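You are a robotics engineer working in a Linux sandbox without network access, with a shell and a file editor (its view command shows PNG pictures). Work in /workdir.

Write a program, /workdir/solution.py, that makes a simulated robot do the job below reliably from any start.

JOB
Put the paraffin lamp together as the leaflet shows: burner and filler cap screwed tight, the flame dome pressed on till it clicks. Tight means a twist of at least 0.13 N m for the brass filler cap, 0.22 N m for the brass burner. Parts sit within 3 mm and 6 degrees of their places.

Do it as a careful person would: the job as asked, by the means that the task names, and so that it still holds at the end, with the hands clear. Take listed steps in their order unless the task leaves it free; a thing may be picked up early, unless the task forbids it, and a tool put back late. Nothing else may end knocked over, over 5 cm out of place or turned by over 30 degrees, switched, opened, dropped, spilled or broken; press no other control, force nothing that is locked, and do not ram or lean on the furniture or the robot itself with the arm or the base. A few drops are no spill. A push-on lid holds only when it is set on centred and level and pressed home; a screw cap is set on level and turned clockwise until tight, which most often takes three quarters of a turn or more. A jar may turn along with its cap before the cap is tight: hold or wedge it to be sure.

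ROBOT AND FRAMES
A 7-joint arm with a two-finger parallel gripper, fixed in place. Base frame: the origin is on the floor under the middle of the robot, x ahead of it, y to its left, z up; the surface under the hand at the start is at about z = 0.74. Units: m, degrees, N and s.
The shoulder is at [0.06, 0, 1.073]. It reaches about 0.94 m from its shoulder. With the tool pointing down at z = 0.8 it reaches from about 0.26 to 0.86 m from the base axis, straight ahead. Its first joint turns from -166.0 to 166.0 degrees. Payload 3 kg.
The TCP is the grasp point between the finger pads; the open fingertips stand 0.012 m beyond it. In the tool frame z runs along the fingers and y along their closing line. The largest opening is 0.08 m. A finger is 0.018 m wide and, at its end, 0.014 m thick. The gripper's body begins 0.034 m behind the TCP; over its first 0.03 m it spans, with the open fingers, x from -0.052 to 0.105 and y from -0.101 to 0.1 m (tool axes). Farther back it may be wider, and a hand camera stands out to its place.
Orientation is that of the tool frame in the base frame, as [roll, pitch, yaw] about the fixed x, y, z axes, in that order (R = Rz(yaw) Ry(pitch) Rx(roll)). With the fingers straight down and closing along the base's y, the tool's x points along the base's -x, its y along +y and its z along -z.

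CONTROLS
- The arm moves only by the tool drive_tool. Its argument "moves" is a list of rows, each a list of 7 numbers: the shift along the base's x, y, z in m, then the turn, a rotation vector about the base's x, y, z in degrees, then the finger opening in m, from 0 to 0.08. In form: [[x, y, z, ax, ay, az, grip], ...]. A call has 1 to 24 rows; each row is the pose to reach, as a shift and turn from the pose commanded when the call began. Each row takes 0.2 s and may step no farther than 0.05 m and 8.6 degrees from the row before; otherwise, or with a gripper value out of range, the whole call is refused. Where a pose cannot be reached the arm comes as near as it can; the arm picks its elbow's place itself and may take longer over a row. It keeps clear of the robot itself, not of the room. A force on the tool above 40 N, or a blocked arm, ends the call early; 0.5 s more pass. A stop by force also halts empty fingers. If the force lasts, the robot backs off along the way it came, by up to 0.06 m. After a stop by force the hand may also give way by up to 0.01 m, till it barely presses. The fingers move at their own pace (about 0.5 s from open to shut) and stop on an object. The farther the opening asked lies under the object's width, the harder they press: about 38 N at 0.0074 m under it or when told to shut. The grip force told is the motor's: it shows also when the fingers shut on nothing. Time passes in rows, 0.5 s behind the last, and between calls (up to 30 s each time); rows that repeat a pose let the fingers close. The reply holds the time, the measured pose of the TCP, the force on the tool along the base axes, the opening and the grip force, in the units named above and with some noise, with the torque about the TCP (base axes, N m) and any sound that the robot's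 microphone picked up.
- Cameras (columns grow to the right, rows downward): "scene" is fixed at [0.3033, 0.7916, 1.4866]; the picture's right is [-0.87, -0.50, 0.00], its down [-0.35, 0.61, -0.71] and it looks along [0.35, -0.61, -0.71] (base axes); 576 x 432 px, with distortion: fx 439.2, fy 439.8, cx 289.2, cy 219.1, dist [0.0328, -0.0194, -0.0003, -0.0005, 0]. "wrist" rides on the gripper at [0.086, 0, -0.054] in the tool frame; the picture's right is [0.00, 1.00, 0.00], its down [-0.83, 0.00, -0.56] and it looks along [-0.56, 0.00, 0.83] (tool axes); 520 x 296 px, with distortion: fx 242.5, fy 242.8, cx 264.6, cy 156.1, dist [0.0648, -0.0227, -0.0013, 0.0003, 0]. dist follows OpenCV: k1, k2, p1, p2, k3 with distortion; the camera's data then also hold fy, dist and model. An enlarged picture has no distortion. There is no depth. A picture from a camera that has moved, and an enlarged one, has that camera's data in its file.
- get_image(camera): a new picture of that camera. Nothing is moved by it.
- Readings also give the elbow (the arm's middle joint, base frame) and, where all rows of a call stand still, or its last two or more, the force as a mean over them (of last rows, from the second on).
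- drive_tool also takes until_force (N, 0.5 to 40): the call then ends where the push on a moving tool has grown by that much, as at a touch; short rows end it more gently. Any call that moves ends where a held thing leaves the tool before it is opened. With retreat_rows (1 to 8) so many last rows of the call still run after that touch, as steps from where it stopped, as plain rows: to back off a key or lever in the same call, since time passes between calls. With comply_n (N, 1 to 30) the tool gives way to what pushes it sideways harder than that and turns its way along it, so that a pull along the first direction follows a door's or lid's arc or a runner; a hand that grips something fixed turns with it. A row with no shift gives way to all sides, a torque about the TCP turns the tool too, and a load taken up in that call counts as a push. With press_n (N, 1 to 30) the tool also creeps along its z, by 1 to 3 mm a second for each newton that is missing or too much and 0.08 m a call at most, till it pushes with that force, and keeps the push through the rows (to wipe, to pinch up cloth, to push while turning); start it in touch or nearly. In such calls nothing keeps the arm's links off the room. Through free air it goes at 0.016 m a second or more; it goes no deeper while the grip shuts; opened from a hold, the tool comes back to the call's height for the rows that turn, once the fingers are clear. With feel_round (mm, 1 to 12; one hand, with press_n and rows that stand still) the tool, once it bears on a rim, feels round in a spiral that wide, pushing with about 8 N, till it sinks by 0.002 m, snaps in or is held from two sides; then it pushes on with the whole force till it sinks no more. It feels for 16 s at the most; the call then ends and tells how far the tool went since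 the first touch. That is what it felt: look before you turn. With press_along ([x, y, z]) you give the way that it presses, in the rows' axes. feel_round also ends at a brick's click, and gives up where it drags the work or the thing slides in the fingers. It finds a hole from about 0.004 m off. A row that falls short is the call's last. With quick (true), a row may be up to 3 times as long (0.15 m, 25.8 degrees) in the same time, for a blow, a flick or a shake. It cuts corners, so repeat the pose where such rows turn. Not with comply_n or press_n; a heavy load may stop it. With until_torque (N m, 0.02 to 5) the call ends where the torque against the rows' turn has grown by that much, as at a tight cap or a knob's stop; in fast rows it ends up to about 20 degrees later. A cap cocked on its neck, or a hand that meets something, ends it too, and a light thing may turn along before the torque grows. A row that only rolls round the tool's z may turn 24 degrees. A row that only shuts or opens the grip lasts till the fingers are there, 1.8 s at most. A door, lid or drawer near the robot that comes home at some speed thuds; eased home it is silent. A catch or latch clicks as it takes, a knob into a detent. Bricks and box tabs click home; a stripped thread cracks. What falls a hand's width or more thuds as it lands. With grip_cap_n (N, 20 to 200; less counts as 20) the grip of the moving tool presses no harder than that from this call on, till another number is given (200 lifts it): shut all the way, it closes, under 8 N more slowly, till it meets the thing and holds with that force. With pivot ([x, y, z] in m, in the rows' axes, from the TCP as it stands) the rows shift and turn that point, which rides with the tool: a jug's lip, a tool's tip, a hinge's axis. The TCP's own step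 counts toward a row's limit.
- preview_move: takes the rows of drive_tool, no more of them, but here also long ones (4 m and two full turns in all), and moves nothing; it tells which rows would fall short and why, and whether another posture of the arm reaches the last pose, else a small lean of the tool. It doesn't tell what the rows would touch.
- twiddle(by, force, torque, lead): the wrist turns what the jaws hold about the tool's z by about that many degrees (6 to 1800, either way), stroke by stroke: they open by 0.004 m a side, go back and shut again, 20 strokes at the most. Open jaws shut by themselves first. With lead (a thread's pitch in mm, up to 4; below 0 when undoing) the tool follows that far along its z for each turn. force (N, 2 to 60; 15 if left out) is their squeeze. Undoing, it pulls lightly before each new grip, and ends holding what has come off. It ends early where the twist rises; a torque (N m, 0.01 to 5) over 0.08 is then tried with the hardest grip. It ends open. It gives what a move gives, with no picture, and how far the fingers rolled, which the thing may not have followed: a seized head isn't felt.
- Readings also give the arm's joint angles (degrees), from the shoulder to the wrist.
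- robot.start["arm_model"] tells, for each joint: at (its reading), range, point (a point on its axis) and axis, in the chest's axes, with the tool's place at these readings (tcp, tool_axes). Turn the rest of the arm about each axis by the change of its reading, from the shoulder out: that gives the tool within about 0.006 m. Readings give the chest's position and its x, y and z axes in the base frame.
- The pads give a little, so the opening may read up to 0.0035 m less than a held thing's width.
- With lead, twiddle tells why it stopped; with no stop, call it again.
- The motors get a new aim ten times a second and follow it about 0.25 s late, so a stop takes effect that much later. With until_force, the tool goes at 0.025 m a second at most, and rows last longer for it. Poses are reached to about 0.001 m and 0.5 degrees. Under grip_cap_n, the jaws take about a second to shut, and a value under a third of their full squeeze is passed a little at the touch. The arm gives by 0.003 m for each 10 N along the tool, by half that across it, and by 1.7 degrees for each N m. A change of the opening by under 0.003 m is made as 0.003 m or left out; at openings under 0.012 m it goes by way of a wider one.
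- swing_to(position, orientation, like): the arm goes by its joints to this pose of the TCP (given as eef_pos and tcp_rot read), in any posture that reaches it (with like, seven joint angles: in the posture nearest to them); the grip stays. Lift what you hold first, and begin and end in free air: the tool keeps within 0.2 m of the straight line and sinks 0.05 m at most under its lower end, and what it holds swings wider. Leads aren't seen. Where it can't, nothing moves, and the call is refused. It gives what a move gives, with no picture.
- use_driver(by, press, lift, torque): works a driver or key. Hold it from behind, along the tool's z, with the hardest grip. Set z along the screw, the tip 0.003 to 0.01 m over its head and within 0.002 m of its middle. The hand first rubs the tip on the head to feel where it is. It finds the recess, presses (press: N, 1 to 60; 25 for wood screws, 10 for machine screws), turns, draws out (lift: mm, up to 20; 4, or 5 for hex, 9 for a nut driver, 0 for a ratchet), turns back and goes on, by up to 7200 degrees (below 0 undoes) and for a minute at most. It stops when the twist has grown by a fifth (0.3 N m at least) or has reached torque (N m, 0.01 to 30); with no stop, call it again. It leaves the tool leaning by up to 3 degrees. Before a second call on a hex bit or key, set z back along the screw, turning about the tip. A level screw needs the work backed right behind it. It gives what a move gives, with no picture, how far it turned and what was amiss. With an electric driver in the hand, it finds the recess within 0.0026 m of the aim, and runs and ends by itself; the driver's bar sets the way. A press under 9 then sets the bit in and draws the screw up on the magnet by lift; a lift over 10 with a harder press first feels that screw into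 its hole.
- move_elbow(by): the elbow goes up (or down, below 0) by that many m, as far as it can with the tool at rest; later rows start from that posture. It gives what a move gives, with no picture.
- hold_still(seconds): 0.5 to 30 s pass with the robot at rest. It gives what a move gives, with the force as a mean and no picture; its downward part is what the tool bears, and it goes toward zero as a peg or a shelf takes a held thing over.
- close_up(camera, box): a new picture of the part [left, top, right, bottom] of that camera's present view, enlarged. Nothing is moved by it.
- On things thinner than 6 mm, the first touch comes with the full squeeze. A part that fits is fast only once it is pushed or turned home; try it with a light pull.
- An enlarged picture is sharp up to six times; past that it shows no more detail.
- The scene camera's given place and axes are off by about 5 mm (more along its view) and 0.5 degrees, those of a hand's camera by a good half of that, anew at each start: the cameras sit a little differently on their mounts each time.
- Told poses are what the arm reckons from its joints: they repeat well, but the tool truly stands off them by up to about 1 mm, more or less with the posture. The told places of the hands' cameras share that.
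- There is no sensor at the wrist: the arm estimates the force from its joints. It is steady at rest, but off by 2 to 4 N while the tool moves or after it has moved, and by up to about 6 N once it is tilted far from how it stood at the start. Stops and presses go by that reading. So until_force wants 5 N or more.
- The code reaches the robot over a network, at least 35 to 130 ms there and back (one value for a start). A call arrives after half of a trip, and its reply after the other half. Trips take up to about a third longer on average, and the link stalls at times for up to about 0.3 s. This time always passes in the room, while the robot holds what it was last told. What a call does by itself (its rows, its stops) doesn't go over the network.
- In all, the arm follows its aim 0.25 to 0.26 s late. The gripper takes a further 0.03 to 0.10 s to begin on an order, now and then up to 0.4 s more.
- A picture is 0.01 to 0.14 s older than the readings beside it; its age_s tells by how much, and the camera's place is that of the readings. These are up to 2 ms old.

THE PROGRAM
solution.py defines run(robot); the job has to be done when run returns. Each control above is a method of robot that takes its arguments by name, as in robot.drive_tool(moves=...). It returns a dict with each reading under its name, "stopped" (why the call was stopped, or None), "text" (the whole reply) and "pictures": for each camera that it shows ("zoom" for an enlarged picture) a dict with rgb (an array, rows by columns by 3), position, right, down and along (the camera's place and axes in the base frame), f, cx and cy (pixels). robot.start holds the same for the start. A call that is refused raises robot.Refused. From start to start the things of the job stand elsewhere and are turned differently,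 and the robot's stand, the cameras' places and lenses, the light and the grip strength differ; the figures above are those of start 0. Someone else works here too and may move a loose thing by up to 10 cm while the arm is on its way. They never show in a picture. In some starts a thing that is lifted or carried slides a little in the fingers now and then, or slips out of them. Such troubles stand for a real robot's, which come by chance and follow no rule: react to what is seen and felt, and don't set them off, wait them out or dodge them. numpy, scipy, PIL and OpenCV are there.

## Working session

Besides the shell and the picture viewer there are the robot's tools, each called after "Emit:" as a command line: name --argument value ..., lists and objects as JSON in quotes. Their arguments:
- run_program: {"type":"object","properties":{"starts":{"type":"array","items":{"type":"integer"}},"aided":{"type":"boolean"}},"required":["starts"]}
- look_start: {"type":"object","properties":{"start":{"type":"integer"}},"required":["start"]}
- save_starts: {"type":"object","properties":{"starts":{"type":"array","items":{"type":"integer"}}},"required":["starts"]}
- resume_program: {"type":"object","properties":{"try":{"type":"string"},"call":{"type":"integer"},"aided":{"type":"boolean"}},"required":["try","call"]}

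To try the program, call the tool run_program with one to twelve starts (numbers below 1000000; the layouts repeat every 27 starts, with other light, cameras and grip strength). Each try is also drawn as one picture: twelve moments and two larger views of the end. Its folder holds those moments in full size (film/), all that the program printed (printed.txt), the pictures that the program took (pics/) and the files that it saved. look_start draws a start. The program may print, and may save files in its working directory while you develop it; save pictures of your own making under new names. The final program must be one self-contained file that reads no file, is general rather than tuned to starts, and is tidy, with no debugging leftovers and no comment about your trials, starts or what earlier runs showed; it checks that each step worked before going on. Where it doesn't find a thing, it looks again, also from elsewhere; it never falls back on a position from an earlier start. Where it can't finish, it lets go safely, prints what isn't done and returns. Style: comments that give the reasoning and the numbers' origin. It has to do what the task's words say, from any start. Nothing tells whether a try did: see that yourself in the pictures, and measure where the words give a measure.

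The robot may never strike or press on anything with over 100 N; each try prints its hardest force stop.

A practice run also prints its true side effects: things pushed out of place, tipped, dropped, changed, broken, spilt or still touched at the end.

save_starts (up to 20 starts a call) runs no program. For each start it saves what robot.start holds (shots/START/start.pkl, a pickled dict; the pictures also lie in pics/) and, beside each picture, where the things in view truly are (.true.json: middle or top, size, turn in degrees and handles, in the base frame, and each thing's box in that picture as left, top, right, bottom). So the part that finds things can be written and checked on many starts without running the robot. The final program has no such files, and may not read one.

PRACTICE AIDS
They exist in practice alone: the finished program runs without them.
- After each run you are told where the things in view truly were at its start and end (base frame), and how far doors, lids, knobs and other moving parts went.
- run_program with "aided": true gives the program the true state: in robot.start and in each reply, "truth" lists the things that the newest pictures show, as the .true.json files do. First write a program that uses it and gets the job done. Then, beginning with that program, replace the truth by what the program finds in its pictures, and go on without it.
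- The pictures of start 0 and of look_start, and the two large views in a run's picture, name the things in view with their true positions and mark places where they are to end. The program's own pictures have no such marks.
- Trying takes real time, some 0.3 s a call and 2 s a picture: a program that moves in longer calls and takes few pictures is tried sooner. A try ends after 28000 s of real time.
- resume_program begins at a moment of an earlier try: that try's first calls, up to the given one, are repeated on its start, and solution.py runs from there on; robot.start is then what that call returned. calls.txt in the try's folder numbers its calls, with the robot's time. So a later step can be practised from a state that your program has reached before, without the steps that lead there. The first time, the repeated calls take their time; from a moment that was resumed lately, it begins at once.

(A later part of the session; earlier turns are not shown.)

```bash
cd /workdir && cat src/d_find.py src/e_plan.py
```

```text
# ---------------------------------------------------------------------------------------------
# Finding

def best_of(leads):
    return max(leads, key=lambda lead: lead[0], default=(0.0, None))


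class Finder:
    """Finds things by combing the table with their outlines. A lead is a score and a pose."""

    SURE = 0.6   # things mostly score 0.65 to 0.95 where they are, and under 0.55 elsewhere
    FAIR = 0.45  # enough for a thing in shadow or partly hidden, if nothing suits better
    CELL = 0.06  # an outline is drawn once for a square this wide

    def __init__(self, kit, linkage):
        self.kit, self.linkage = kit, linkage

    def judge(self, part, pose, views, shift, turns=(0, 0, 0)):
        """The lead for the part after fitting it within that shift and those turns of the pose."""
        shape, others = part.shape, self.kit.placed(but=part)
        pose, share = fit(shape, pose, Pose(pose.out(shape.middle), pose.R), views,
                          [3 * MM] * 3 + list(turns), [shift, shift, 0, *turns], others)
        along = [scan(shape, pose, pose, view, np.zeros((1, 6)), 1.5 / view.scale(pose.p), others)[0]
                 for view in views]
        seen = min(1, 1.2 * max(view.cover(shape, pose, others) for view in views))
        likeness = max(view.likeness(part, pose) for view in views)
        return np.sqrt(share * max(0, *along) * seen) * likeness, pose

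    def rests(self, part, tumbled):
        """Ways in which the thing may stand, with its middle over the origin."""
        kit, shape = self.kit, part.shape
        if part is kit.board:
            return [Pose(UP * 4 * MM, turn(UP * yaw)) for yaw in range(0, 180, 6)]
        if part is kit.leaflet:  # an A3 sheet that leans back
            facing = self.linkage.polar(kit.tank.pose.p)[0] + span(45, 5)
            return [Pose(UP * 0.131, turn(UP * yaw) @ turn([0, -58, 0])) for yaw in facing]
        ways = [(0, 0)]
        if tumbled:
            step = 30 if shape.reach < 0.035 else 15
            ways += [(180, 0), *itertools.product((30, 60, 90, 120), range(0, 360, step))]
        turns = [turn(UP * yaw) @ turn([0, tilt, 0]) for tilt, yaw in ways]
        return [Pose(np.r_[-R[:2] @ shape.middle, -(shape.skin @ R[2]).min()], R) for R in turns]

    def spots(self, part, within):
        """The cells of the table, and of the tank's top, within that distance of its last place."""
        kit = self.kit
        spots = grid(span(1.2, self.CELL), span(1.2, self.CELL), [TABLE])
        near, far = (0.7, 1.2) if part is kit.leaflet else (0.25, 0.97)
        distance = self.linkage.polar(spots)[1]
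        spots = spots[(distance > near) & (distance < far)]
        if part.fell:
            top = grid(span(self.CELL, self.CELL), span(self.CELL, self.CELL), [kit.filler.seat])
            spots = np.vstack([spots, kit.tank.pose.p + top])
        if part is kit.board and part.pose is None:  # it carries the cork washer
            part, within = kit.cork, 0.02
        if part.pose is not None:
            spots = spots[np.linalg.norm((spots - part.middle)[:, :2], axis=1) < within + self.CELL]
        return spots

    def comb(self, part, view, spots, tumbled):
        """The five best leads that one view gives for the part around these spots."""
        shape, others = part.shape, self.kit.placed(but=part)
        rests = self.rests(part, tumbled)
        step = 3 * MM if len(rests) == 1 else max(4 * MM, shape.reach / 25)
        shifts = grid(span(self.CELL / 2, step), span(self.CELL / 2, step), *[[0]] * 4)
        leads = []
        for spot, rest in itertools.product(spots[view.inside(view.project(spots), -30)], rests):
            pose = Pose(spot + rest.p, rest.R)
            score = scan(shape, pose, Pose(pose.p), view, shifts, step)
            leads.append((score.max(), Pose(pose.p + shifts[score.argmax(), :3], rest.R)))
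        leads = sorted(leads, key=lambda lead: -lead[0])[:40 + len(leads) // 20]
        leads.sort(key=lambda lead: -lead[0] * view.likeness(part, lead[1])
                   * view.cover(shape, lead[1], others) ** 0.5)
        turns = (0, 0, 3) if isinstance(shape, Slab) else (15 * tumbled, 15 * tumbled, 0)
        return [self.judge(part, pose, [view], step, turns) for _, pose in leads[:5]]

    def find(self, part, views, within, tumbled=False):
        """Looks for the thing where it was, then around there; tells if it has been found."""
        leads = [self.judge(part, part.pose, [view], 12 * MM) for view in views if part.pose]
        if best_of(leads)[0] < self.SURE:
            spots = self.spots(part, within)
            leads += [lead for view in views for lead in self.comb(part, view, spots, tumbled)]
        score, pose = best_of(leads)
        dbg('find', part.name, '%.2f' % score, None if pose is None else (mm(pose.p), round(pose.tilt)), tru(part))
        if score > self.FAIR:
            part.pose = pose
        return score > self.FAIR

    def find_lamp(self, views, within):
        """Finds the tank, and how it is turned: its filler neck stands 53 mm from its axis."""
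        kit, tank = self.kit, self.kit.tank
        before = {part: part.pose for part in kit.placed() if part.on_lamp}
        for part in before.keys() - {tank}:
            part.pose = None  # they go wherever the tank has gone
        found = self.find(tank, views, within)
        top = kit.cap if kit.cap.on_lamp else kit.filler
        ways, scores = Shape.ring(53 * MM, top.seat, 120)[0], np.zeros(120)
        for view in views if found else ():
            pose = self.judge(tank, tank.pose, [view], 12 * MM)[1]
            scores += scan(top.shape, pose, Pose(pose.p), view, np.c_[ways, 0 * ways], 2 * MM)
        if found:
            tank.pose = Pose(np.r_[tank.pose.p[:2], before[tank].p[2] if before else TABLE])
        for part in kit.all:
            if part.on_lamp and part is not tank and tank.pose:
                aside = ways[scores.argmax(), :2] * (part in (kit.filler, kit.red, kit.cap))
                part.pose = Pose(tank.pose.p + np.r_[aside, part.seat])
        dbg('filler', kit.filler.pose and mm(kit.filler.pose.p), np.sort(scores)[[-1, -8]] * 100)
        return found

    def settle(self, part, pose, views):
        """The lead after fitting place, height and tilt to close views from two sides."""
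        shape, others = part.shape, self.kit.placed(but=part)
        middle = pose.out(shape.middle)
        first, second = sorted(views, key=lambda view: -view.cover(shape, pose, others))
        # One picture fixes the line of sight on which it lies, the other the place on that line.
        sight = Pose(middle, turn(swing(UP, unit(first.camera.p - middle))))
        for pictures, search in (([first], [0.022, 0.022, 0]), (views, [2 * MM, 2 * MM, 0.025])):
            pose = fit(shape, pose, sight, pictures, [3 * MM] * 3 + [0] * 3, search + [0] * 3, others)[0]
        return self.judge(part, pose, views, 1.5 * MM, (15, 15, 0))

    def study(self, part, views):
        """Finds how the part stands from two close views; tells if it is there."""
        shape = part.shape
        leads = [self.settle(part, part.pose, views)]
        if leads[0][0] < self.SURE or part.fell:
            spot = np.r_[part.middle[:2], max(TABLE, part.skin[:, 2].min())]
            poses = [pose for view in views for _, pose in self.comb(part, view, spot[None], True)[:2]]
            flip = Pose(2 * shape.middle, turn([180, 0, 0]))
            leads += [self.settle(part, pose, views) for pose in poses]
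            leads += [self.settle(part, best_of(leads)[1] * flip, views)]
            # A pose that explains more edges wins: a cap's top would also fit over its mouth.
            count = lambda pose: sum(len(view.outline(shape, pose)[0]) for view in views)
            leads = [max(leads, key=lambda lead: (lead[0] - 0.45) * count(lead[1]))]
            if leads[0][1].tilt > 90 and part in (self.kit.red, self.kit.cork):
                leads = [(leads[0][0], leads[0][1] * flip)]  # a washer has no wrong side
        score, pose = leads[0]
        dbg('study', part.name, '%.2f' % score, mm(pose.p), 'moved', mm(pose.p - part.pose.p), 'tilt %.1f' % pose.tilt, tru(part))
        if score > 0.5:
            part.pose = pose
        return score > 0.5

# ---------------------------------------------------------------------------------------------
# Planning

class Planner:
    """Chooses stances and paths that the arm reaches and that keep it clear of the things."""

    def __init__(self, arm, kit):
        self.arm, self.kit, self.linkage = arm, kit, arm.linkage
        self.charts = {}

    def gap(self, points, but=None):
        """Distance of the points from the nearest thing."""
        gap = np.full(points.shape[:-1], 1.0, np.float32)
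        for part in self.kit.placed(but=self.arm.held):
            if part is not but:
                if self.charts.get(part, [None])[0] is not part.pose:
                    self.charts[part] = part.pose, part.shape.gaps(part.pose)
                gap = np.minimum(gap, self.charts[part][1](points))
        return gap

    def rate(self, stances, opening, but=None, load=True):
        """For each stance: the least gap of hand, load and arm (-1 if out of reach), and a strain.

        The fingers may come near the table and the part `but`; load tells if the held part counts.
        """
        angles, joints, met = self.linkage.solve(stances)
        gaps = np.full(len(stances), -1.0)
        if met.any():
            R, p = attitude(stances[met]).transpose(0, 2, 1), stances[met, None, :3]
            fingers, body = ((box_skin(boxes) @ R + p).astype(np.float32)
                             for boxes in np.split(hand_boxes(opening), [4]))
            found = [self.gap(fingers, but), self.gap(body), body[..., 2] - TABLE]
            if load and self.arm.held:
                found.append(self.gap(self.arm.in_hand.out(self.arm.held.shape.skin) @ R + p))
            # The forearm and the wrist, as balls of 0.07 m.
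            elbow, wrist = joints[met, 3:4], joints[met, 5:6]
            flange = joints[met, 6:7] - 0.08 * R[:, 2:]
            forearm = elbow + np.linspace(0, 1, 7)[:, None] * (wrist - elbow)
            balls = np.concatenate([forearm, (wrist + flange) / 2, flange], 1)
            found += [self.gap(balls) - 0.07, balls[..., 2] - TABLE - 0.07]
            gaps[met] = np.concatenate(found, 1).min(1)
        # An arm that is nearly straight or near a joint's end is less exact and less free.
        strain = np.maximum(0, 50 - angles[:, 3]) + np.maximum(0, 25 - self.linkage.spare(angles))
        return gaps, strain / 17

    def yaws(self, place, step=10):
        """The yaws that the wrist's last joint allows there."""
        return self.linkage.polar(place)[0] + np.arange(-110, 201, step)

    def choose(self, stances, cost, opening, lift=0, but=None, least=2 * MM):
        """The cheapest stance that is clear, also when raised by lift, or None.

        Stances to which the hand is let down are rated 4 mm higher: it may end in touch.
        """
        gaps, strain = self.rate(raised(stances, min(lift, 4 * MM)), opening, but, load=not lift)
        cost = cost + strain + 4 * np.maximum(0, 1 - gaps / 0.02) ** 2
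        cost += np.abs(stances[:, 3] - self.arm.aim[3]) / 600
        usable = np.flatnonzero(gaps > least)
        if len(usable) and lift:
            usable = usable[self.rate(raised(stances[usable], lift), opening)[0] > least]
        return stances[usable[cost[usable].argmin()]] if len(usable) else None

    def sweep(self, place, opening, part):
        """The widest range of yaws, high end first, that the upright tool can roll through there."""
        yaws = self.yaws(place, 5)[::-1]
        stances = np.c_[np.tile(place, (len(yaws), 1)), yaws, np.zeros((len(yaws), 2))]
        clear = self.rate(raised(stances, 4 * MM), opening, part)[0] > 3 * MM
        runs = [yaws[list(run)] for free, run in
                itertools.groupby(range(len(yaws)), clear.__getitem__) if free]
        run = max(runs, key=len, default=[])
        if len(run) < 8:
            raise Trouble(f"the hand has no room to turn the {part.name}")
        return run[0], run[-1]

    def free_spot(self, near):
        """Bare table near that point, between the lamp's bearing and the middle of the reach."""
        bearing, radius = grid(self.linkage.polar(self.kit.tank.pose.p)[0] + span(30, 2),
                               np.arange(0.42, 0.67, 0.02)).T
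        spots = self.linkage.place(bearing, radius, TABLE)
        crowding = np.maximum(0, 0.13 - self.gap(spots))  # room for the hand's half width
        return spots[np.argmin(10 * crowding + np.linalg.norm(spots - near, axis=1))]

    def route(self, goal):
        """A path to the goal: up, around the shoulder at the lowest clear height, and down."""
        start, opening = self.arm.aim, max(self.arm.grip, self.arm.opening)
        (a0, a1), (r0, r1) = self.linkage.polar(np.array([start, goal]))
        distance = np.linalg.norm(goal[:2] - start[:2])
        share = np.linspace(0, 1, 2 + int(distance / 0.025 + abs(goal[3] - start[3]) / 12))
        lowest = min(start[2], goal[2])
        if distance > 0.15 and not self.arm.held:  # over the chimney, even if it has been moved
            lowest = max(lowest, TABLE + 0.18)
        best = None
        for extra, inward in itertools.product(np.arange(0, 0.33, 0.02), (0, 0.04)):
            path = start + share[:, None] * (goal - start)
            radius = r0 + share * (r1 - r0) - inward * np.minimum(1, 3 * np.sin(np.pi * share))
            path[:, :3] = self.linkage.place(a0 + share * (a1 - a0), radius,
                                             np.maximum(path[:, 2], lowest + extra))
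            gap = self.rate(path, opening)[0].min()
            if best is None or gap > best[0] + MM:
                best = gap, path
            if gap > 0.022:
                break
        if best[0] < 2 * MM:
            raise Trouble("there is no clear way for the arm")
        return np.vstack([best[1], goal])
```

```bash
cd /workdir && cat src/f_job.py
```

```text
# ---------------------------------------------------------------------------------------------
# The job

LEVEL = np.zeros(3)  # no yaw and no lean
PITCH = 1.5 * MM     # of both threads


class Job:
    def __init__(self, robot):
        self.robot = robot
        self.kit = Kit()
        self.arm = Arm(robot)
        self.eyes = Eyes(robot, self.arm)
        self.finder = Finder(self.kit, self.arm.linkage)
        self.planner = Planner(self.arm, self.kit)
        self.seen = None  # the held part's pose in the tool frame, as a free fit gives it
        # The work lies around the point at which the scene camera looks.
        scene = Eyes.told(self.eyes.lenses["scene"])
        self.bearing = self.arm.linkage.polar(
            scene.p + scene.axis * (TABLE - scene.p[2]) / scene.axis[2])[0]

    # Looking

    def travel(self, goal):
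        if not self.arm.follow(self.planner.route(goal)):
            raise Trouble(f"the arm was stopped on its way ({self.arm.reply['stopped']})")
        self.arm.trim()
        self.arm.lift_elbow()

    def rise(self, bearing, radius=0.45):
        """Goes to where the hand is clear of everything and its camera overlooks the table."""
        self.travel(np.r_[self.arm.linkage.place(bearing, radius, TABLE + 0.42), bearing, 0, 12])

    def survey(self):
        """Finds all things from above, or checks that they are still where they were."""
        kit, finder = self.kit, self.finder
        missing = [part for part in kit.all if part is kit.tank or not part.on_lamp]
        views = []
        for again, (radius, offsets) in enumerate(((0.45, (-30, 0, 30)), (0.58, (-42, -14, 14, 42)),
                                                   (0.36, (-60, -20, 20, 60)))):
            nearer_end = self.arm.linkage.polar(self.arm.tool.p)[0] > self.bearing
            for offset in sorted(offsets, reverse=nearer_end):
                self.rise(self.bearing + offset, radius)
                views.append(self.eyes.panorama())
            within = 2.0 if again else 0.2  # things are moved by 0.1 m at most, but they may roll
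            for part in list(missing):
                if part is kit.tank:
                    found = finder.find_lamp(views, within)
                elif part is kit.leaflet:
                    found = kit.tank.pose and finder.find(part, [self.eyes.take("scene")], within)
                else:
                    found = finder.find(part, views, within, part.fell or again == 2 and part in kit.order)
                if found or part in (kit.block, kit.board):
                    missing.remove(part)
            if not missing:
                break
            views = views[-len(offsets):] if again else []
        for part in missing:
            if part is not kit.leaflet and part.pose is None:
                raise Trouble(f"the {part.name} was not found")
        return views

    def viewpoint(self, part, target, distance, bearing=0, tilt=0, slant=(0, 0)):
        """Brings the wrist camera to look at the target, as near as can be to the way asked.

        bearing is the hand's yaw from the arm's, tilt its lean, slant the target's angle off the
        middle of the picture.
        """
        wanted = self.arm.linkage.polar(target)[0] + bearing
        yaw, lean, extra = grid(self.planner.yaws(target, 20), [-30, -20, -10, 0, 10, 20],
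                                [0, 0.02, 0.05, 0.1, 0.16]).T
        stances = np.c_[np.zeros((len(yaw), 3)), yaw, 0 * yaw, lean]
        sight = turn([*slant, 0])[:, 2] * (distance + extra[:, None])
        sight = self.eyes.mount.out(sight * np.linspace(0, 1, 12)[:, None, None])
        sight = np.einsum("nij,knj->kni", attitude(stances), sight)
        stances[:, :3] = target - sight[-1]
        blocked = (self.planner.gap(stances[:, :3] + sight[:-2], but=part) == 0).any(0)
        cost = abs(yaw - wanted) / 40 + abs(lean + tilt) / 15 + extra / 0.04 + 4 * blocked
        stance = self.planner.choose(stances, cost, OPEN, least=0.012)
        if stance is None:
            raise Trouble(f"the camera cannot be brought to look at the {part.name}")
        self.travel(stance)

    def calibrate(self):
        """Looks at the tank's two necks from all sides to find how the wrist camera sits."""
        tank, filler = self.kit.tank, self.kit.filler
        views = []
        for bearing, tilt, distance, slant in (
                (0, -20, 0.25, (0, 0)), (-90, 0, 0.15, (0, 20)), (-90, 0, 0.125, (-16, 0)),
                (0, 20, 0.15, (0, 0)), (90, 0, 0.15, (0, 20)), (90, 0, 0.125, (-16, 0)),
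                (180, 0, 0.15, (0, 0))):
            self.viewpoint(tank, tank.pose.p + UP * 0.09, distance, bearing, tilt, slant)
            views.append(self.eyes.zoom(tank.pose.out(Shape.ring(0.07, 0.08, 12)[0]), 0.012))
            for part, z in ((tank, 0.087), (filler, 0.007)):
                views.append(self.eyes.zoom(part.pose.out(Shape.ring(0.013, z, 8)[0]), 0.016))
        share = self.eyes.calibrate([tank, filler], views)
        dbg('calibrated %.2f' % share, mm(self.eyes.mount.p - self.eyes.told_mount.p), Rotation.from_matrix((self.eyes.told_mount.inverse() * self.eyes.mount).R).as_rotvec(degrees=True) * 10, mm(tank.pose.p), mm(filler.pose.p), tru(tank))
        if share < 0.7:
            self.eyes.mount = self.eyes.told_mount
            raise Trouble("the pictures of the tank do not agree")

    def locate(self, part):
        """Takes a close look at the part from two sides; tells if it is there."""
        views = []
        nearer = 1 if self.arm.aim[3] > self.arm.linkage.polar(part.middle)[0] + 20 else -1
        for side in (nearer, -nearer):
            self.viewpoint(part, part.middle, 0.17 + part.shape.reach, 20 + 45 * side)
            views.append(self.eyes.zoom(part.skin, 0.025))
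        return self.finder.study(part, views)

    def measure(self, part, within, points=None):
        """Measures the place of a part whose height and tilt are known; gives the picture."""
        view = self.eyes.zoom(part.skin if points is None else points, within + 3 * MM)
        level = [within, within, 0, 0, 0, 0]
        pose, share = fit(part.shape, part.pose, Pose(part.middle), [view], level, level,
                          self.kit.placed(but=part))
        dbg('measure', part.name, mm(pose.p), 'moved', mm(pose.p - part.pose.p), 'share %.2f' % share, tru(part))
        if share < 0.45:
            raise Trouble(f"the {part.name} is not where it was")
        part.pose = pose
        return view

    # Holding

    def grasps(self, part):
        """Stances that put the pads on the part's gripping band, and their costs."""
        pose, yaws = part.pose, self.planner.yaws(part.pose.p)
        leans = [0, 4, -4, 8, -8, 13, -13, 19, 25, 32, 40]
        if pose.tilt > 45:
            leans += [-19, -24]
        elif part is self.kit.shade:  # the chimney will pass through it, beside the hand
            leans = [60]
        if 4 < pose.tilt < 172:  # the closing line has to be level and square to its axis
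            square = np.degrees(np.arctan2(pose.axis[1], pose.axis[0])) + span(360, 180)
            yaws = square[(square > yaws[0] - 25) & (square < yaws[-1] + 25)]
        yaw, lean, side = grid(yaws, leans, sorted({-part.side, part.side})).T
        stances = np.c_[np.zeros((len(yaw), 3)), yaw, 0 * yaw, lean]
        R = attitude(stances)
        extent = lambda way: PAD * np.abs(way @ R[..., ::2]).sum(1)  # of a pad, from its middle
        pads = pose.p + pose.axis * (part.low + extent(pose.axis))[:, None] + R[..., 1] * side[:, None]
        pads[:, 2] = np.maximum(pads[:, 2], part.skin[:, 2].min() + 0.4 * MM + extent(UP))
        stances[:, :3] = pads - R @ PAD_MIDDLE
        if pose.tilt > 45:  # the hand can lean farther to the side that lifts its camera
            axis = DOWN @ (pose.axis @ R).T
            return stances, np.abs(np.degrees(np.arctan2(-axis[0], axis[2])) - 20) / 10
        return stances, np.abs(lean) / (4 if part.shape.height < 0.01 else 12)

    def pick(self, part):
        """Grips the part, lifts it and finds how it sits in the fingers."""
        arm, upright = self.arm, part.pose.tilt < 4
        if upright:
            part.pose = Pose(part.pose.p)
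        width = part.width if upright or part.side else 2 * part.shape.radius
        opening = min(width + 0.014, OPEN)
        stances, cost = self.grasps(part)
        clear = np.ptp(part.skin[:, 2]) - part.low * upright + 0.008
        stance = self.planner.choose(stances, cost, opening, clear + 0.032, but=part)
        if stance is None:
            raise Trouble(f"the hand has no room to grip the {part.name}")
        dbg('grasp', part.name, mm(stance))
        offset = stance - np.r_[part.pose.p, LEVEL]
        self.travel(raised(stance, clear + 0.032))
        self.measure(part, 4 * MM)
        stance = offset + np.r_[part.pose.p, LEVEL]
        arm.grip = opening
        arm.go(raised(stance, clear), 0.015)
        arm.trim()
        if not arm.feel(raised(stance, 4 * MM), 5 * MM, 8):
            raise Trouble(f"the fingers met something over the {part.name}")
        if part.low < MM and upright:
            # A washer is too thin to trust the pictures for its height: the tips feel for it.
            touched = not arm.feel(raised(stance, -3 * MM), 0.7 * MM, 5)
            dbg('touch', touched, mm(arm.stance - stance))
            if not touched or arm.stance[2] > stance[2] + 2 * MM:
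                raise Trouble(f"the fingers did not come down beside the {part.name}")
            arm.go(np.r_[stance[:2], arm.stance[2] + 0.3 * MM, stance[3:]])
        elif not arm.feel(stance):
            arm.go(raised(arm.aim, 0.5 * MM))
        self.measure(part, MM)
        arm.fingers(part.width - part.squeeze)
        dbg('gripped', arm.opening * 1000, arm.reply['gripper_force'], mm(arm.stance - stance))
        if upright:
            view = self.measure(part, MM)
        else:  # the pads may have turned it
            view = self.eyes.zoom(part.skin, 5 * MM)
            part.pose = self.finder.judge(part, part.pose, [view], 3 * MM, (12, 12, 0))[1]
        arm.held, arm.in_hand = part, view.tool.inverse() * part.pose
        self.seen = self.fit_held(view, arm.in_hand)[0]
        dbg('in hand', mm(arm.in_hand.p), 'seen', mm(self.seen.p - arm.in_hand.p), swing(arm.in_hand.axis, self.seen.axis))
        if not arm.go(raised(arm.aim, 0.03), 0.012):
            raise Trouble(f"the {part.name} could not be lifted ({arm.reply['stopped']})")
        arm.trim()
        self.check_held()

    def fit_held(self, view, guess, shift=0.0, twist=0.0, free=1.0):
        """Flat pads let a part slide along them and turn about the closing line, but little else."""
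        pose, share = fit(self.arm.held.shape, view.tool * guess, view.tool * Pose(PAD_MIDDLE), [view],
                          free * np.array([2 * MM, 0.5 * MM, 2 * MM, 1, 3, 0]),
                          [shift, 0, shift, 0, twist, 0])
        return view.tool.inverse() * pose, share

    def check_held(self):
        """Looks at the part in the fingers and takes note if it has slid; tells if it has."""
        arm, part = self.arm, self.arm.held
        view = self.eyes.zoom(part.skin, 8 * MM)
        unmoved = self.fit_held(view, self.seen, free=0)[1]
        seen, share = max((self.fit_held(view, self.seen, shift, twist) for shift, twist in
                           ((0, 0), (3 * MM, 5), (10 * MM, 20))), key=lambda result: result[1])
        change = seen * self.seen.inverse()
        dbg('held', part.name, mm(seen.p - self.seen.p), swing(self.seen.axis, seen.axis), 'share %.2f was %.2f' % (share, unmoved), 'o %.1f' % (arm.opening * 1000), mm(part.middle[:2]), '%.1f' % (part.pose.p[2] * 1000), tru(part))
        if share < 0.45:
            raise Trouble(f"the {part.name} is no longer seen in the fingers")
        # Other fits are often nearly as good, so only a clearly better one counts.
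        if share < unmoved + 0.12:
            return False
        dbg('SLID')
        self.seen, arm.in_hand = seen, change * arm.in_hand
        part.pose = arm.tool * arm.in_hand
        return True

    def upright(self, foot, yaws):
        """Stances that hold the part upright with its foot at that point."""
        stances = np.zeros((len(yaws), 6))
        stances[:, 3], stances[:, 4:] = yaws, swing(DOWN @ self.arm.in_hand.axis, UP)[:2]
        stances[:, :3] = foot - attitude(stances) @ self.arm.in_hand.p
        return stances

    def let_go(self, lift):
        arm = self.arm
        arm.held = arm.in_hand = None
        arm.fingers(arm.opening + 7 * MM)
        arm.go(raised(arm.aim, lift), 0.015)
        arm.trim()
        arm.fingers(OPEN)

    def set_down(self):
        """Stands the held part on the table, as nearly upright as the hand can lean."""
        arm, part = self.arm, self.arm.held
        spot = self.planner.free_spot(part.middle)
        level = self.upright(spot, [0])[0, 4:]
        leans = np.vstack([grid([0], span(75, 5)), level])
        stances = np.array([np.r_[spot, yaw, lean] for yaw in self.planner.yaws(spot, 30) for lean in leans])
        R = attitude(stances)
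        stances[:, :2] -= (R @ arm.in_hand.out(part.shape.middle))[:, :2]
        depth = -(R[:, 2] @ arm.in_hand.out(part.shape.skin).T).min(1)
        body = -(R[:, 2] @ box_skin(hand_boxes(OPEN)[4:]).T).min(1)
        fall = np.maximum(0, body + 3 * MM - depth)
        stances[:, 2] += depth + fall
        tilt = np.degrees(np.arccos(np.clip(R[:, 2] @ arm.in_hand.axis, -1, 1)))
        stance = self.planner.choose(stances, tilt / 10 + fall / 0.008, arm.opening + 7 * MM, 0.04)
        if stance is None:
            raise Trouble(f"there is no room to set the {part.name} down")
        dbg('set down', part.name, mm(stance))
        self.travel(raised(stance, 0.04))
        arm.feel(raised(stance, 6 * MM), 4 * MM, 8) and arm.feel(raised(stance, -MM))
        part.fell = part.fell or part.pose.tilt > 4
        self.let_go(0.06)

    def free_hand(self):
        """After a trouble: sets down what is still held and lifts the open hand clear."""
        arm, part = self.arm, self.arm.held
        if part:
            try:
                self.check_held()
            except Trouble:
                part.fell = True
                if arm.opening < arm.grip + 2 * MM:  # nothing keeps the fingers apart
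                    return self.let_go(0.06)
            lamp = max(other.skin[:, 2].max() for other in self.kit.placed() if other.on_lamp)
            if np.linalg.norm((part.middle - self.kit.tank.middle)[:2]) < 0.08:
                arm.go(raised(arm.aim, max(0, lamp + 0.02 - part.skin[:, 2].min())), 0.006)
            return self.set_down()
        self.let_go(0.06 if arm.stance[2] < TABLE + 0.3 else 0)

    # Fitting

    def place(self, part):
        """Lowers the held part onto its seat and lets go."""
        arm, kit = self.arm, self.kit
        base, depth = kit.base[part], part.entry - part.seat
        # The wick tube would meet the palm before the cork washer is down; it falls the last bit.
        end = 4 * MM if part is kit.cork else part.proud - MM
        stances = self.upright(kit.seat_of(part) + UP * end, self.planner.yaws(base.pose.p))
        mid_wrist = np.abs(stances[:, 3] - arm.linkage.polar(base.pose.p)[0] - 45)
        stance = self.planner.choose(stances, mid_wrist / 300, arm.opening + 7 * MM, depth + 0.025)
        if stance is None:
            raise Trouble(f"the hand has no room to put the {part.name} on")
        over = lambda height: self.upright(kit.seat_of(part) + UP * height, stance[3:4])[0]
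        self.travel(over(depth + 0.025))
        self.check_held()
        neck = base.pose.out(Shape.ring(0.022, 0.087, 8)[0])
        self.measure(base, 4 * MM, neck if base is kit.tank else None)
        # Each fit is looked at once more just before it is entered.
        for height in (depth + 4 * MM, 16 * MM)[:1 + (depth > 0.035)]:
            for _ in range(3):
                if not arm.feel(over(height), 5 * MM, 8):
                    raise Trouble(f"the {part.name} met something on its way down")
                arm.trim()
                if not self.check_held():
                    break
        dbg('over', mm(arm.stance - arm.aim), tru(part), tru(base))
        short = lambda: arm.stance[2] - over(part.proud)[2] > 2 * MM
        if not arm.feel(over(end), 1.5 * MM) and short():
            dbg('short', mm(arm.stance - over(0)), arm.reply['force'], tru(part))
            arm.feel_round(8)
            if short():
                raise Trouble(f"the {part.name} did not go down")
        dbg('down', mm(arm.stance - over(0)), arm.reply['force'], tru(part))
        part.pose = Pose(kit.seat_of(part) + UP * part.proud)
        self.let_go(max(part.entry - part.seat, part.shape.height) - part.low + 0.02)

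    def sits(self, part, proud):
        """Whether the part is on its seat: about half of the 3 mm and 6 degrees that are allowed."""
        miss = part.pose.p - self.kit.seat_of(part)
        return np.hypot(*miss[:2]) < 2.5 * MM and -2 * MM < miss[2] < proud + 1.5 * MM and part.pose.tilt < 3.5

    def height_left(self, part):
        """How far a part on its neck still stands over its seat."""
        view = self.eyes.zoom(part.skin, 5 * MM)
        pose, share = fit(part.shape, part.pose, Pose(part.middle), [view],
                          [0.15 * MM, 0.15 * MM, 3 * MM, 0, 0, 0], [0, 0, 3 * MM, 0, 0, 0])
        dbg('left %.2f' % ((pose.p[2] - self.kit.seat_of(part)[2]) * 1000), mm(pose.p - part.pose.p)[:2], 'share %.2f' % share, tru(part), tru(self.kit.tank))
        if share < 0.4:
            raise Trouble(f"the {part.name} is no longer seen on its neck")
        part.pose = Pose(np.r_[part.pose.p[:2], pose.p[2]])
        return pose.p[2] - self.kit.seat_of(part)[2]

    def screw(self, part):
        """Runs the part down its thread and tightens it."""
        arm, kit = self.arm, self.kit
        part.pose = Pose(part.pose.p)
        around = lambda low, yaw: np.r_[part.pose.p + UP * (low + TIP), yaw, 0, 0]
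        opening = part.width + 8 * MM
        high, low = self.planner.sweep(kit.seat_of(part) + UP * (part.low + TIP), opening, part)
        dbg('sweep', high, low)
        self.travel(around(part.shape.height + 0.03, high))
        self.measure(part, 2 * MM)
        arm.grip = opening
        arm.go(around(part.shape.height + 6 * MM, high), 0.01)
        if not arm.feel(around(part.low, high), 3 * MM, 8):
            raise Trouble(f"the fingers met something beside the {part.name}")
        left = self.height_left(part)
        for _ in range(3 + int(left / PITCH * 360 / (high - low))):
            # A light grip slips before it can strip the thread or turn the tank.
            arm.send(arm.rolls(min(high, low + max(left, 0) / PITCH * 360 + 40)))
            self.stroke(part, around(part.low, arm.aim[3]), low, part.width - 4 * MM, 5)
            left = self.height_left(part)
            if left < 0.3 * MM:
                break
        checkpoint(self, 'down ' + part.name)
        # The burner is tightened by its wide, knurled body. The twists asked for lie a fifth
        # over those of the task.
        width, tips, torque = (part.width, part.low, 0.16) if part is kit.cap else (0.042, 0.011, 0.265)
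        arm.fingers(width + 8 * MM)
        high, low = self.planner.sweep(around(tips, 0)[:3], width + 0.014, part)
        dbg('sweep', high, low)
        for _ in range(3):
            arm.go(around(part.low, arm.aim[3]), 0.01)
            arm.send(arm.rolls(high))
            # The tank alone would turn along at about 0.3 N m; pressed down, it holds.
            self.stroke(part, around(tips, high), max(low + 15, high - 60), 0, 12, width)
            arm.go(around(tips, arm.aim[3]), 0.01)
            reply = arm.take_over(self.robot.twiddle(by=15, force=30, torque=torque, lead=PITCH / MM))
            arm.grip = arm.opening
            left = self.height_left(part)
            if "rose" in reply["text"]:
                break
        self.let_go(0.055)
        if "rose" not in reply["text"] or left > 1.5 * MM:
            raise Trouble(f"the {part.name} did not come tight")

    def stroke(self, part, start, yaw, grip, force, width=None):
        """Grips the part, turns it clockwise to that yaw while pressing on it, and opens."""
        arm = self.arm
        arm.go(start, 0.01)
        arm.fingers(grip)
        reply = arm.press(force, [arm.aim] * 3 + list(arm.rolls(yaw)))
        dbg('stroke %.0f' % (start[3] - yaw), mm(arm.stance[:3] - start[:3]), reply['force'], reply['gripper_force'], tru(part), tru(self.kit.tank))
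        arm.fingers((width or part.width) + 8 * MM)

    def click(self, part):
        """Presses the dome home with the shut fingers. A push fit takes 25 N at the most."""
        arm = self.arm
        top = self.kit.seat_of(part) + UP * (part.shape.height + TIP)
        yaws = self.planner.yaws(top)
        stances = np.c_[np.tile(top, (len(yaws), 1)), yaws, np.zeros((len(yaws), 2))]
        stance = self.planner.choose(stances, 0 * yaws, 0, 0.03)
        if stance is None:
            raise Trouble(f"the hand has no room to press the {part.name}")
        self.travel(raised(stance, 0.03))
        arm.fingers(0)
        for force in (28, 35):
            if any("snap" in sound or "click" in sound for sound in arm.heard):
                break
            arm.go(raised(stance, 5 * MM), 0.01)
            # The arm gives by 0.3 mm for each newton, so the rows lead on well under the top.
            arm.send([raised(stance, z) for z in np.linspace(4, -14, 19) * MM], until_force=force)
            dbg('pressed', mm(arm.stance - stance), arm.reply['force'])
        self.let_go(0.04)
        if not (self.locate(part) and self.sits(part, -0.5 * MM) or arm.heard):
            raise Trouble(f"the {part.name} did not click")

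    def fit_part(self, part):
        """One round for a part: looks where it is and does what comes next. Tells if it is done."""
        kit = self.kit
        if not self.locate(part):
            part.fell = part.fell or part.doubted
            part.doubted = True
            raise Trouble(f"the {part.name} is not where it was")
        if not self.sits(part, part.proud):
            upright = part.pose.tilt < 4
            self.pick(part)
            self.arm.heard.clear()
            self.place(part) if upright else self.set_down()
            return False
        if part in (kit.cap, kit.burner):
            self.screw(part)
        if part is kit.dome:
            self.click(part)
        part.pose, part.on_lamp = Pose(np.r_[part.pose.p[:2], kit.seat_of(part)[2]]), True
        return True

    def persist(self, step, *args):
        """Repeats a step until it is done; after a trouble, frees the hand and looks anew."""
        for _ in range(10):
            try:
                if step(*args) is not False:
                    return
            except (Trouble, self.robot.Refused) as trouble:
                print(f"Looking again: {trouble}.")
                self.free_hand()
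                self.survey()
        raise Trouble("it went wrong too often")

    def assemble(self):
        kit = self.kit
        if not restore(self):
            views = self.survey()
            self.persist(self.calibrate)
            for view in views:  # the same pictures tell more now that the camera's place is known
                view.camera = view.tool * self.eyes.mount
            for part in kit.order + [kit.block, kit.board]:
                self.finder.find(part, views, 0.2)
        for part in kit.order:
            if part.on_lamp: continue  # dev
            checkpoint(self, part.name)
            self.persist(self.fit_part, part)


def run(robot):
    job = Job(robot)
    try:
        job.assemble()
        print("The lamp is put together.")
    except (Trouble, robot.Refused) as trouble:
        left = ", ".join(part.name for part in job.kit.order if not part.on_lamp)
        print(f"Stopped: {trouble}. Not done: {left}.")
    try:
        job.free_hand()
        job.rise(job.bearing)
    except (Trouble, robot.Refused) as trouble:
        print(f"The hand could not be parked: {trouble}.")
```

```bash
cd /workdir && cat dev/hooks.py dev/show.sh; ls dev runs
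```

```text
# ======== development hooks (not part of the program) ========
import pickle, os, sys, time
np.set_printoptions(suppress=True, precision=1, linewidth=200)
_fit = fit
_N = [0]
def _overlay(shape, pose, views, others, text):
    for v in views:
        im = np.ascontiguousarray(v.rgb.copy())
        pts, _ = v.outline(shape, pose, others)
        for u in v.project(pts):
            cv2.circle(im, (int(round(u[0])), int(round(u[1]))), 0, (0, 255, 255), -1)
        cv2.putText(im, text, (4, 14), 0, 0.45, (255, 255, 0), 1)
        os.makedirs('ov', exist_ok=True)
        _N[0] += 1
        cv2.imwrite('ov/%03d.jpg' % _N[0], im[..., ::-1], [1, 88])
def fit(shape, pose, about, views, sigma, search=(0,) * 6, others=()):
    out = _fit(shape, pose, about, views, sigma, search, others)
    f = sys._getframe(1); name = f.f_code.co_name
    if name in ('measure', 'height_left') or name == 'judge' and len(views) == 2 or name == 'fit_held' and not f.f_locals['shift'] > 4e-3 and f.f_locals['shift']:
        _overlay(shape, out[0], views, others, '%d %s %.2f' % (_N[0] + 1, name, out[1]))
    return out
class Rec:
    def __init__(s, robot):
        s.r = robot; s.start = robot.start; s.Refused = robot.Refused; s.log = [('start', {}, robot.start)]; s.T = {}; s.spent = {}
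    def __getattr__(s, name):
        def call(**kw):
            t0 = time.time()
            r = getattr(s.r, name)(**kw)
            key = name + ''.join('/' + k for k in kw if k in ('until_force', 'press_n')); e = s.spent.setdefault(key, [0, 0]); e[0] += 1; e[1] += time.time() - t0
            s.log.append((name, kw, r))
            extra = [l for l in r['text'].split('\n') if l.split(':')[0] not in KNOWN and 'times; it has' not in l and l != 'taken' and 'changed by as much as was asked' not in l and not (name == 'move_elbow' and 'out of reach' in l)]
            if extra or name in ('twiddle',):
                print('      #%d %s t=%s p=%s F=%s o=%s g=%s | %s' % (len(s.log) - 1, name, r.get('time'), r.get('eef_pos'), r.get('force'), r.get('opening'), r.get('gripper_force'), ' / '.join(extra).replace('; the commanded pose now lies on the row\'s line, as far along as the tool got', '')))
            held = JOB and JOB.arm.held and TN.get(JOB.arm.held.name, JOB.arm.held.name)
            for t in r.get('truth', []):
                old = s.T.get(t['name'])
                if old and old[1] and t['name'] != held and (np.linalg.norm(np.subtract(old[0]['centre'], t['centre'])) > 0.006 or abs(old[0]['tilt'] - t['tilt']) > 8):
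                    print('      #%d MOVED %s %s t%s -> %s t%s, tcp %s t=%s' % (len(s.log) - 1, t['name'], old[0]['centre'], old[0]['tilt'], t['centre'], t['tilt'], r.get('eef_pos'), r.get('time')))
                s.T[t['name']] = t, t['name'] != held
            return r
        return call
KNOWN = {'stops so far', 'time', 'eef_pos', 'tcp_rot', 'force', 'moment', 'opening', 'gripper_force', 'joint angles', 'elbow', "joints allow a turn about the tool's z of", 'chest position', 'chest axes', 'mean force'}
TN = {'tank': 'paraffin lamp tank', 'red washer': 'small red washer', 'filler cap': 'brass filler cap', 'burner': 'brass burner', 'flame dome': 'steel flame dome', 'shade': 'lamp shade'}
def tru(part):
    t = REC.T.get(TN.get(part.name, part.name))
    if not t: return ''
    t = t[0]
    return 'T%s y%.0f t%.0f z%.0f' % (str([round(c * 1000) for c in t['centre'][:2]]).replace(' ', ''), t['yaw'], t['tilt'], t['foot_top_z'][0] * 1000)
def mm(s):
    return np.asarray(s) * np.array([1000, 1000, 1000, 1, 1, 1])[:len(s)]
def dbg(*a):
    print('#%d/%d' % (CALL0 + len(REC.log) - 1, _N[0]), *a, flush=True)
KEEP = {'on_lamp', 'fell', 'doubted'}
def checkpoint(job, name):
    P = lambda q: None if q is None else (q.p, q.R)
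    st = dict(start=REC.start, mount=P(job.eyes.mount), aim=job.arm.aim, grip=job.arm.grip,
              parts=[(P(p.pose), {k: v for k, v in p.__dict__.items() if k in KEEP}) for p in job.kit.all], call=CALL0 + len(REC.log) - 1)
    pickle.dump(st, open('ck_%s.pkl' % name.replace(' ', '_'), 'wb'))
    print('== %s  call %d  t=%s' % (name, st['call'], job.arm.reply['time']))
CK, CALL0, JOB = None, 0, None
def restore(job):
    global JOB
    JOB = job
    if CK is None:
        return False
    P = lambda q: None if q is None else Pose(*q)
    job.eyes.mount = P(CK['mount'])
    for p, (pose, d) in zip(job.kit.all, CK['parts']):
        p.pose = P(pose); p.__dict__.update(d)
    job.arm.take_over(REC.drive_tool(moves=[[0, 0, 0, 0, 0, 0, CK['grip']]]))
    job.arm.aim, job.arm.grip = CK['aim'], CK['grip']
    return True
_run = run
def run(robot):
    global REC, CK, CALL0
    REC = Rec(robot)
    if robot.start['time'] > 0:
        CK = pickle.load(open(open('/workdir/dev/resume.txt').read().strip(), 'rb'))
        REC.start, CALL0 = CK['start'], CK['call']
    t0 = time.time(); c0 = time.process_time()
    try:
        _run(REC)
    except Exception:
        import traceback; print(traceback.format_exc())
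    finally:
        print('real %.0f s, cpu %.0f s' % (time.time() - t0, time.process_time() - c0), {k: (v[0], round(v[1])) for k, v in REC.spent.items()})
        for n, kw, r in REC.log[1:]:
            for p in r.get('pictures', {}).values():
                p['rgb'] = None
        pickle.dump(REC.log, open('rec.pkl', 'wb'))
        print('\n' * 3000)
#!/bin/bash
# last run's (or given run's) printed text, compact
d=${1:-$(ls -d /workdir/runs/* | tail -1)}
sed -e 's/  */ /g' -e 's/\[ /[/g' -e 's/ \]/]/g' $d/printed.txt | grep -v "^$" | cut -c1-${2:-190}
dev:
ba.pkl
ba.py
ba2.py
e1.py
e2.py
e3.py
e4.py
f1.py
f2.py
f3.py
f4.py
f5.py
f6.py
geo.py
hooks.py
lib0.py
m1.png
m2.png
mont.py
off.py
pano
show.sh
src_v1
survey_solution.py
sv.py
t_cal.py
v1.py
x_head.py

runs:
002_start0
003_start0
004_start0
005_start0
006_start0
007_start12
007_start7
008_start0
009_start0
010_start0
011_start0
012_start0
013_start0
014_start0
015_start0
016_start0
017_start0
017_start5
018_start0
018_start1
018_start2
018_start3
018_start4
018_start5
018_start6
018_start7
018_start8
018_start9
019_start10
019_start11
019_start12
019_start13
019_start14
019_start15
019_start16
019_start17
019_start18
019_start19
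```

```bash
cd /workdir && cat src/*.py dev/hooks.py > solution.py && python -c "import ast;ast.parse(open('solution.py').read())"
```

```text
(no output)
```

Emit:
run_program --starts '[0]' --aided true

```text
start 0: the program ran to its end; ended at 899 s after 859 calls; force stops 0; side effects: none; picture: runs/020_start0/film.png
truly, at the start (base frame, m): paraffin lamp tank middle [0.576, 0.15, 0.787], turned -31.0 degrees; small red washer middle [0.79, -0.194, 0.742], turned 175.0 degrees; wick tube middle [0.744, 0.155, 0.777], turned 153.0 degrees; cork washer middle [0.546, -0.006, 0.756], turned -119.0 degrees; shade ring middle [0.819, -0.036, 0.747], turned -170.0 degrees; chimney holder middle [0.506, 0.504, 0.748], turned 43.0 degrees; glass chimney middle [0.768, 0.318, 0.81], turned 162.0 degrees; lamp shade middle [0.572, -0.291, 0.789], turned -150.0 degrees; brass filler cap middle [0.666, -0.118, 0.748], turned -85.0 degrees; brass burner middle [0.676, 0.44, 0.757], turned -138.0 degrees; steel flame dome middle [0.8, 0.166, 0.751], turned 50.0 degrees; wick block middle [0.58, 0.3, 0.763], turned -90.0 degrees; washer board middle [0.533, -0.028, 0.747], turned -119.0 degrees
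truly, at the end (base frame, m): paraffin lamp tank middle [0.577, 0.15, 0.787], turned -31.0 degrees; small red washer middle [0.623, 0.122, 0.822], turned -46.0 degrees; wick tube middle [0.577, 0.15, 0.831], turned -137.0 degrees; cork washer middle [0.546, -0.006, 0.756], turned -119.0 degrees; shade ring middle [0.819, -0.036, 0.747], turned -170.0 degrees; chimney holder middle [0.506, 0.504, 0.748], turned 43.0 degrees; glass chimney middle [0.768, 0.318, 0.81], turned 162.0 degrees; lamp shade middle [0.572, -0.291, 0.789], turned -150.0 degrees; brass filler cap middle [0.622, 0.122, 0.832], turned -98.0 degrees; brass burner middle [0.676, 0.44, 0.757], turned -138.0 degrees; steel flame dome middle [0.8, 0.166, 0.751], turned 50.0 degrees; washer board middle [0.533, -0.028, 0.747], turned -119.0 degrees; wick block middle [0.58, 0.3, 0.763], turned -90.0 degrees
```

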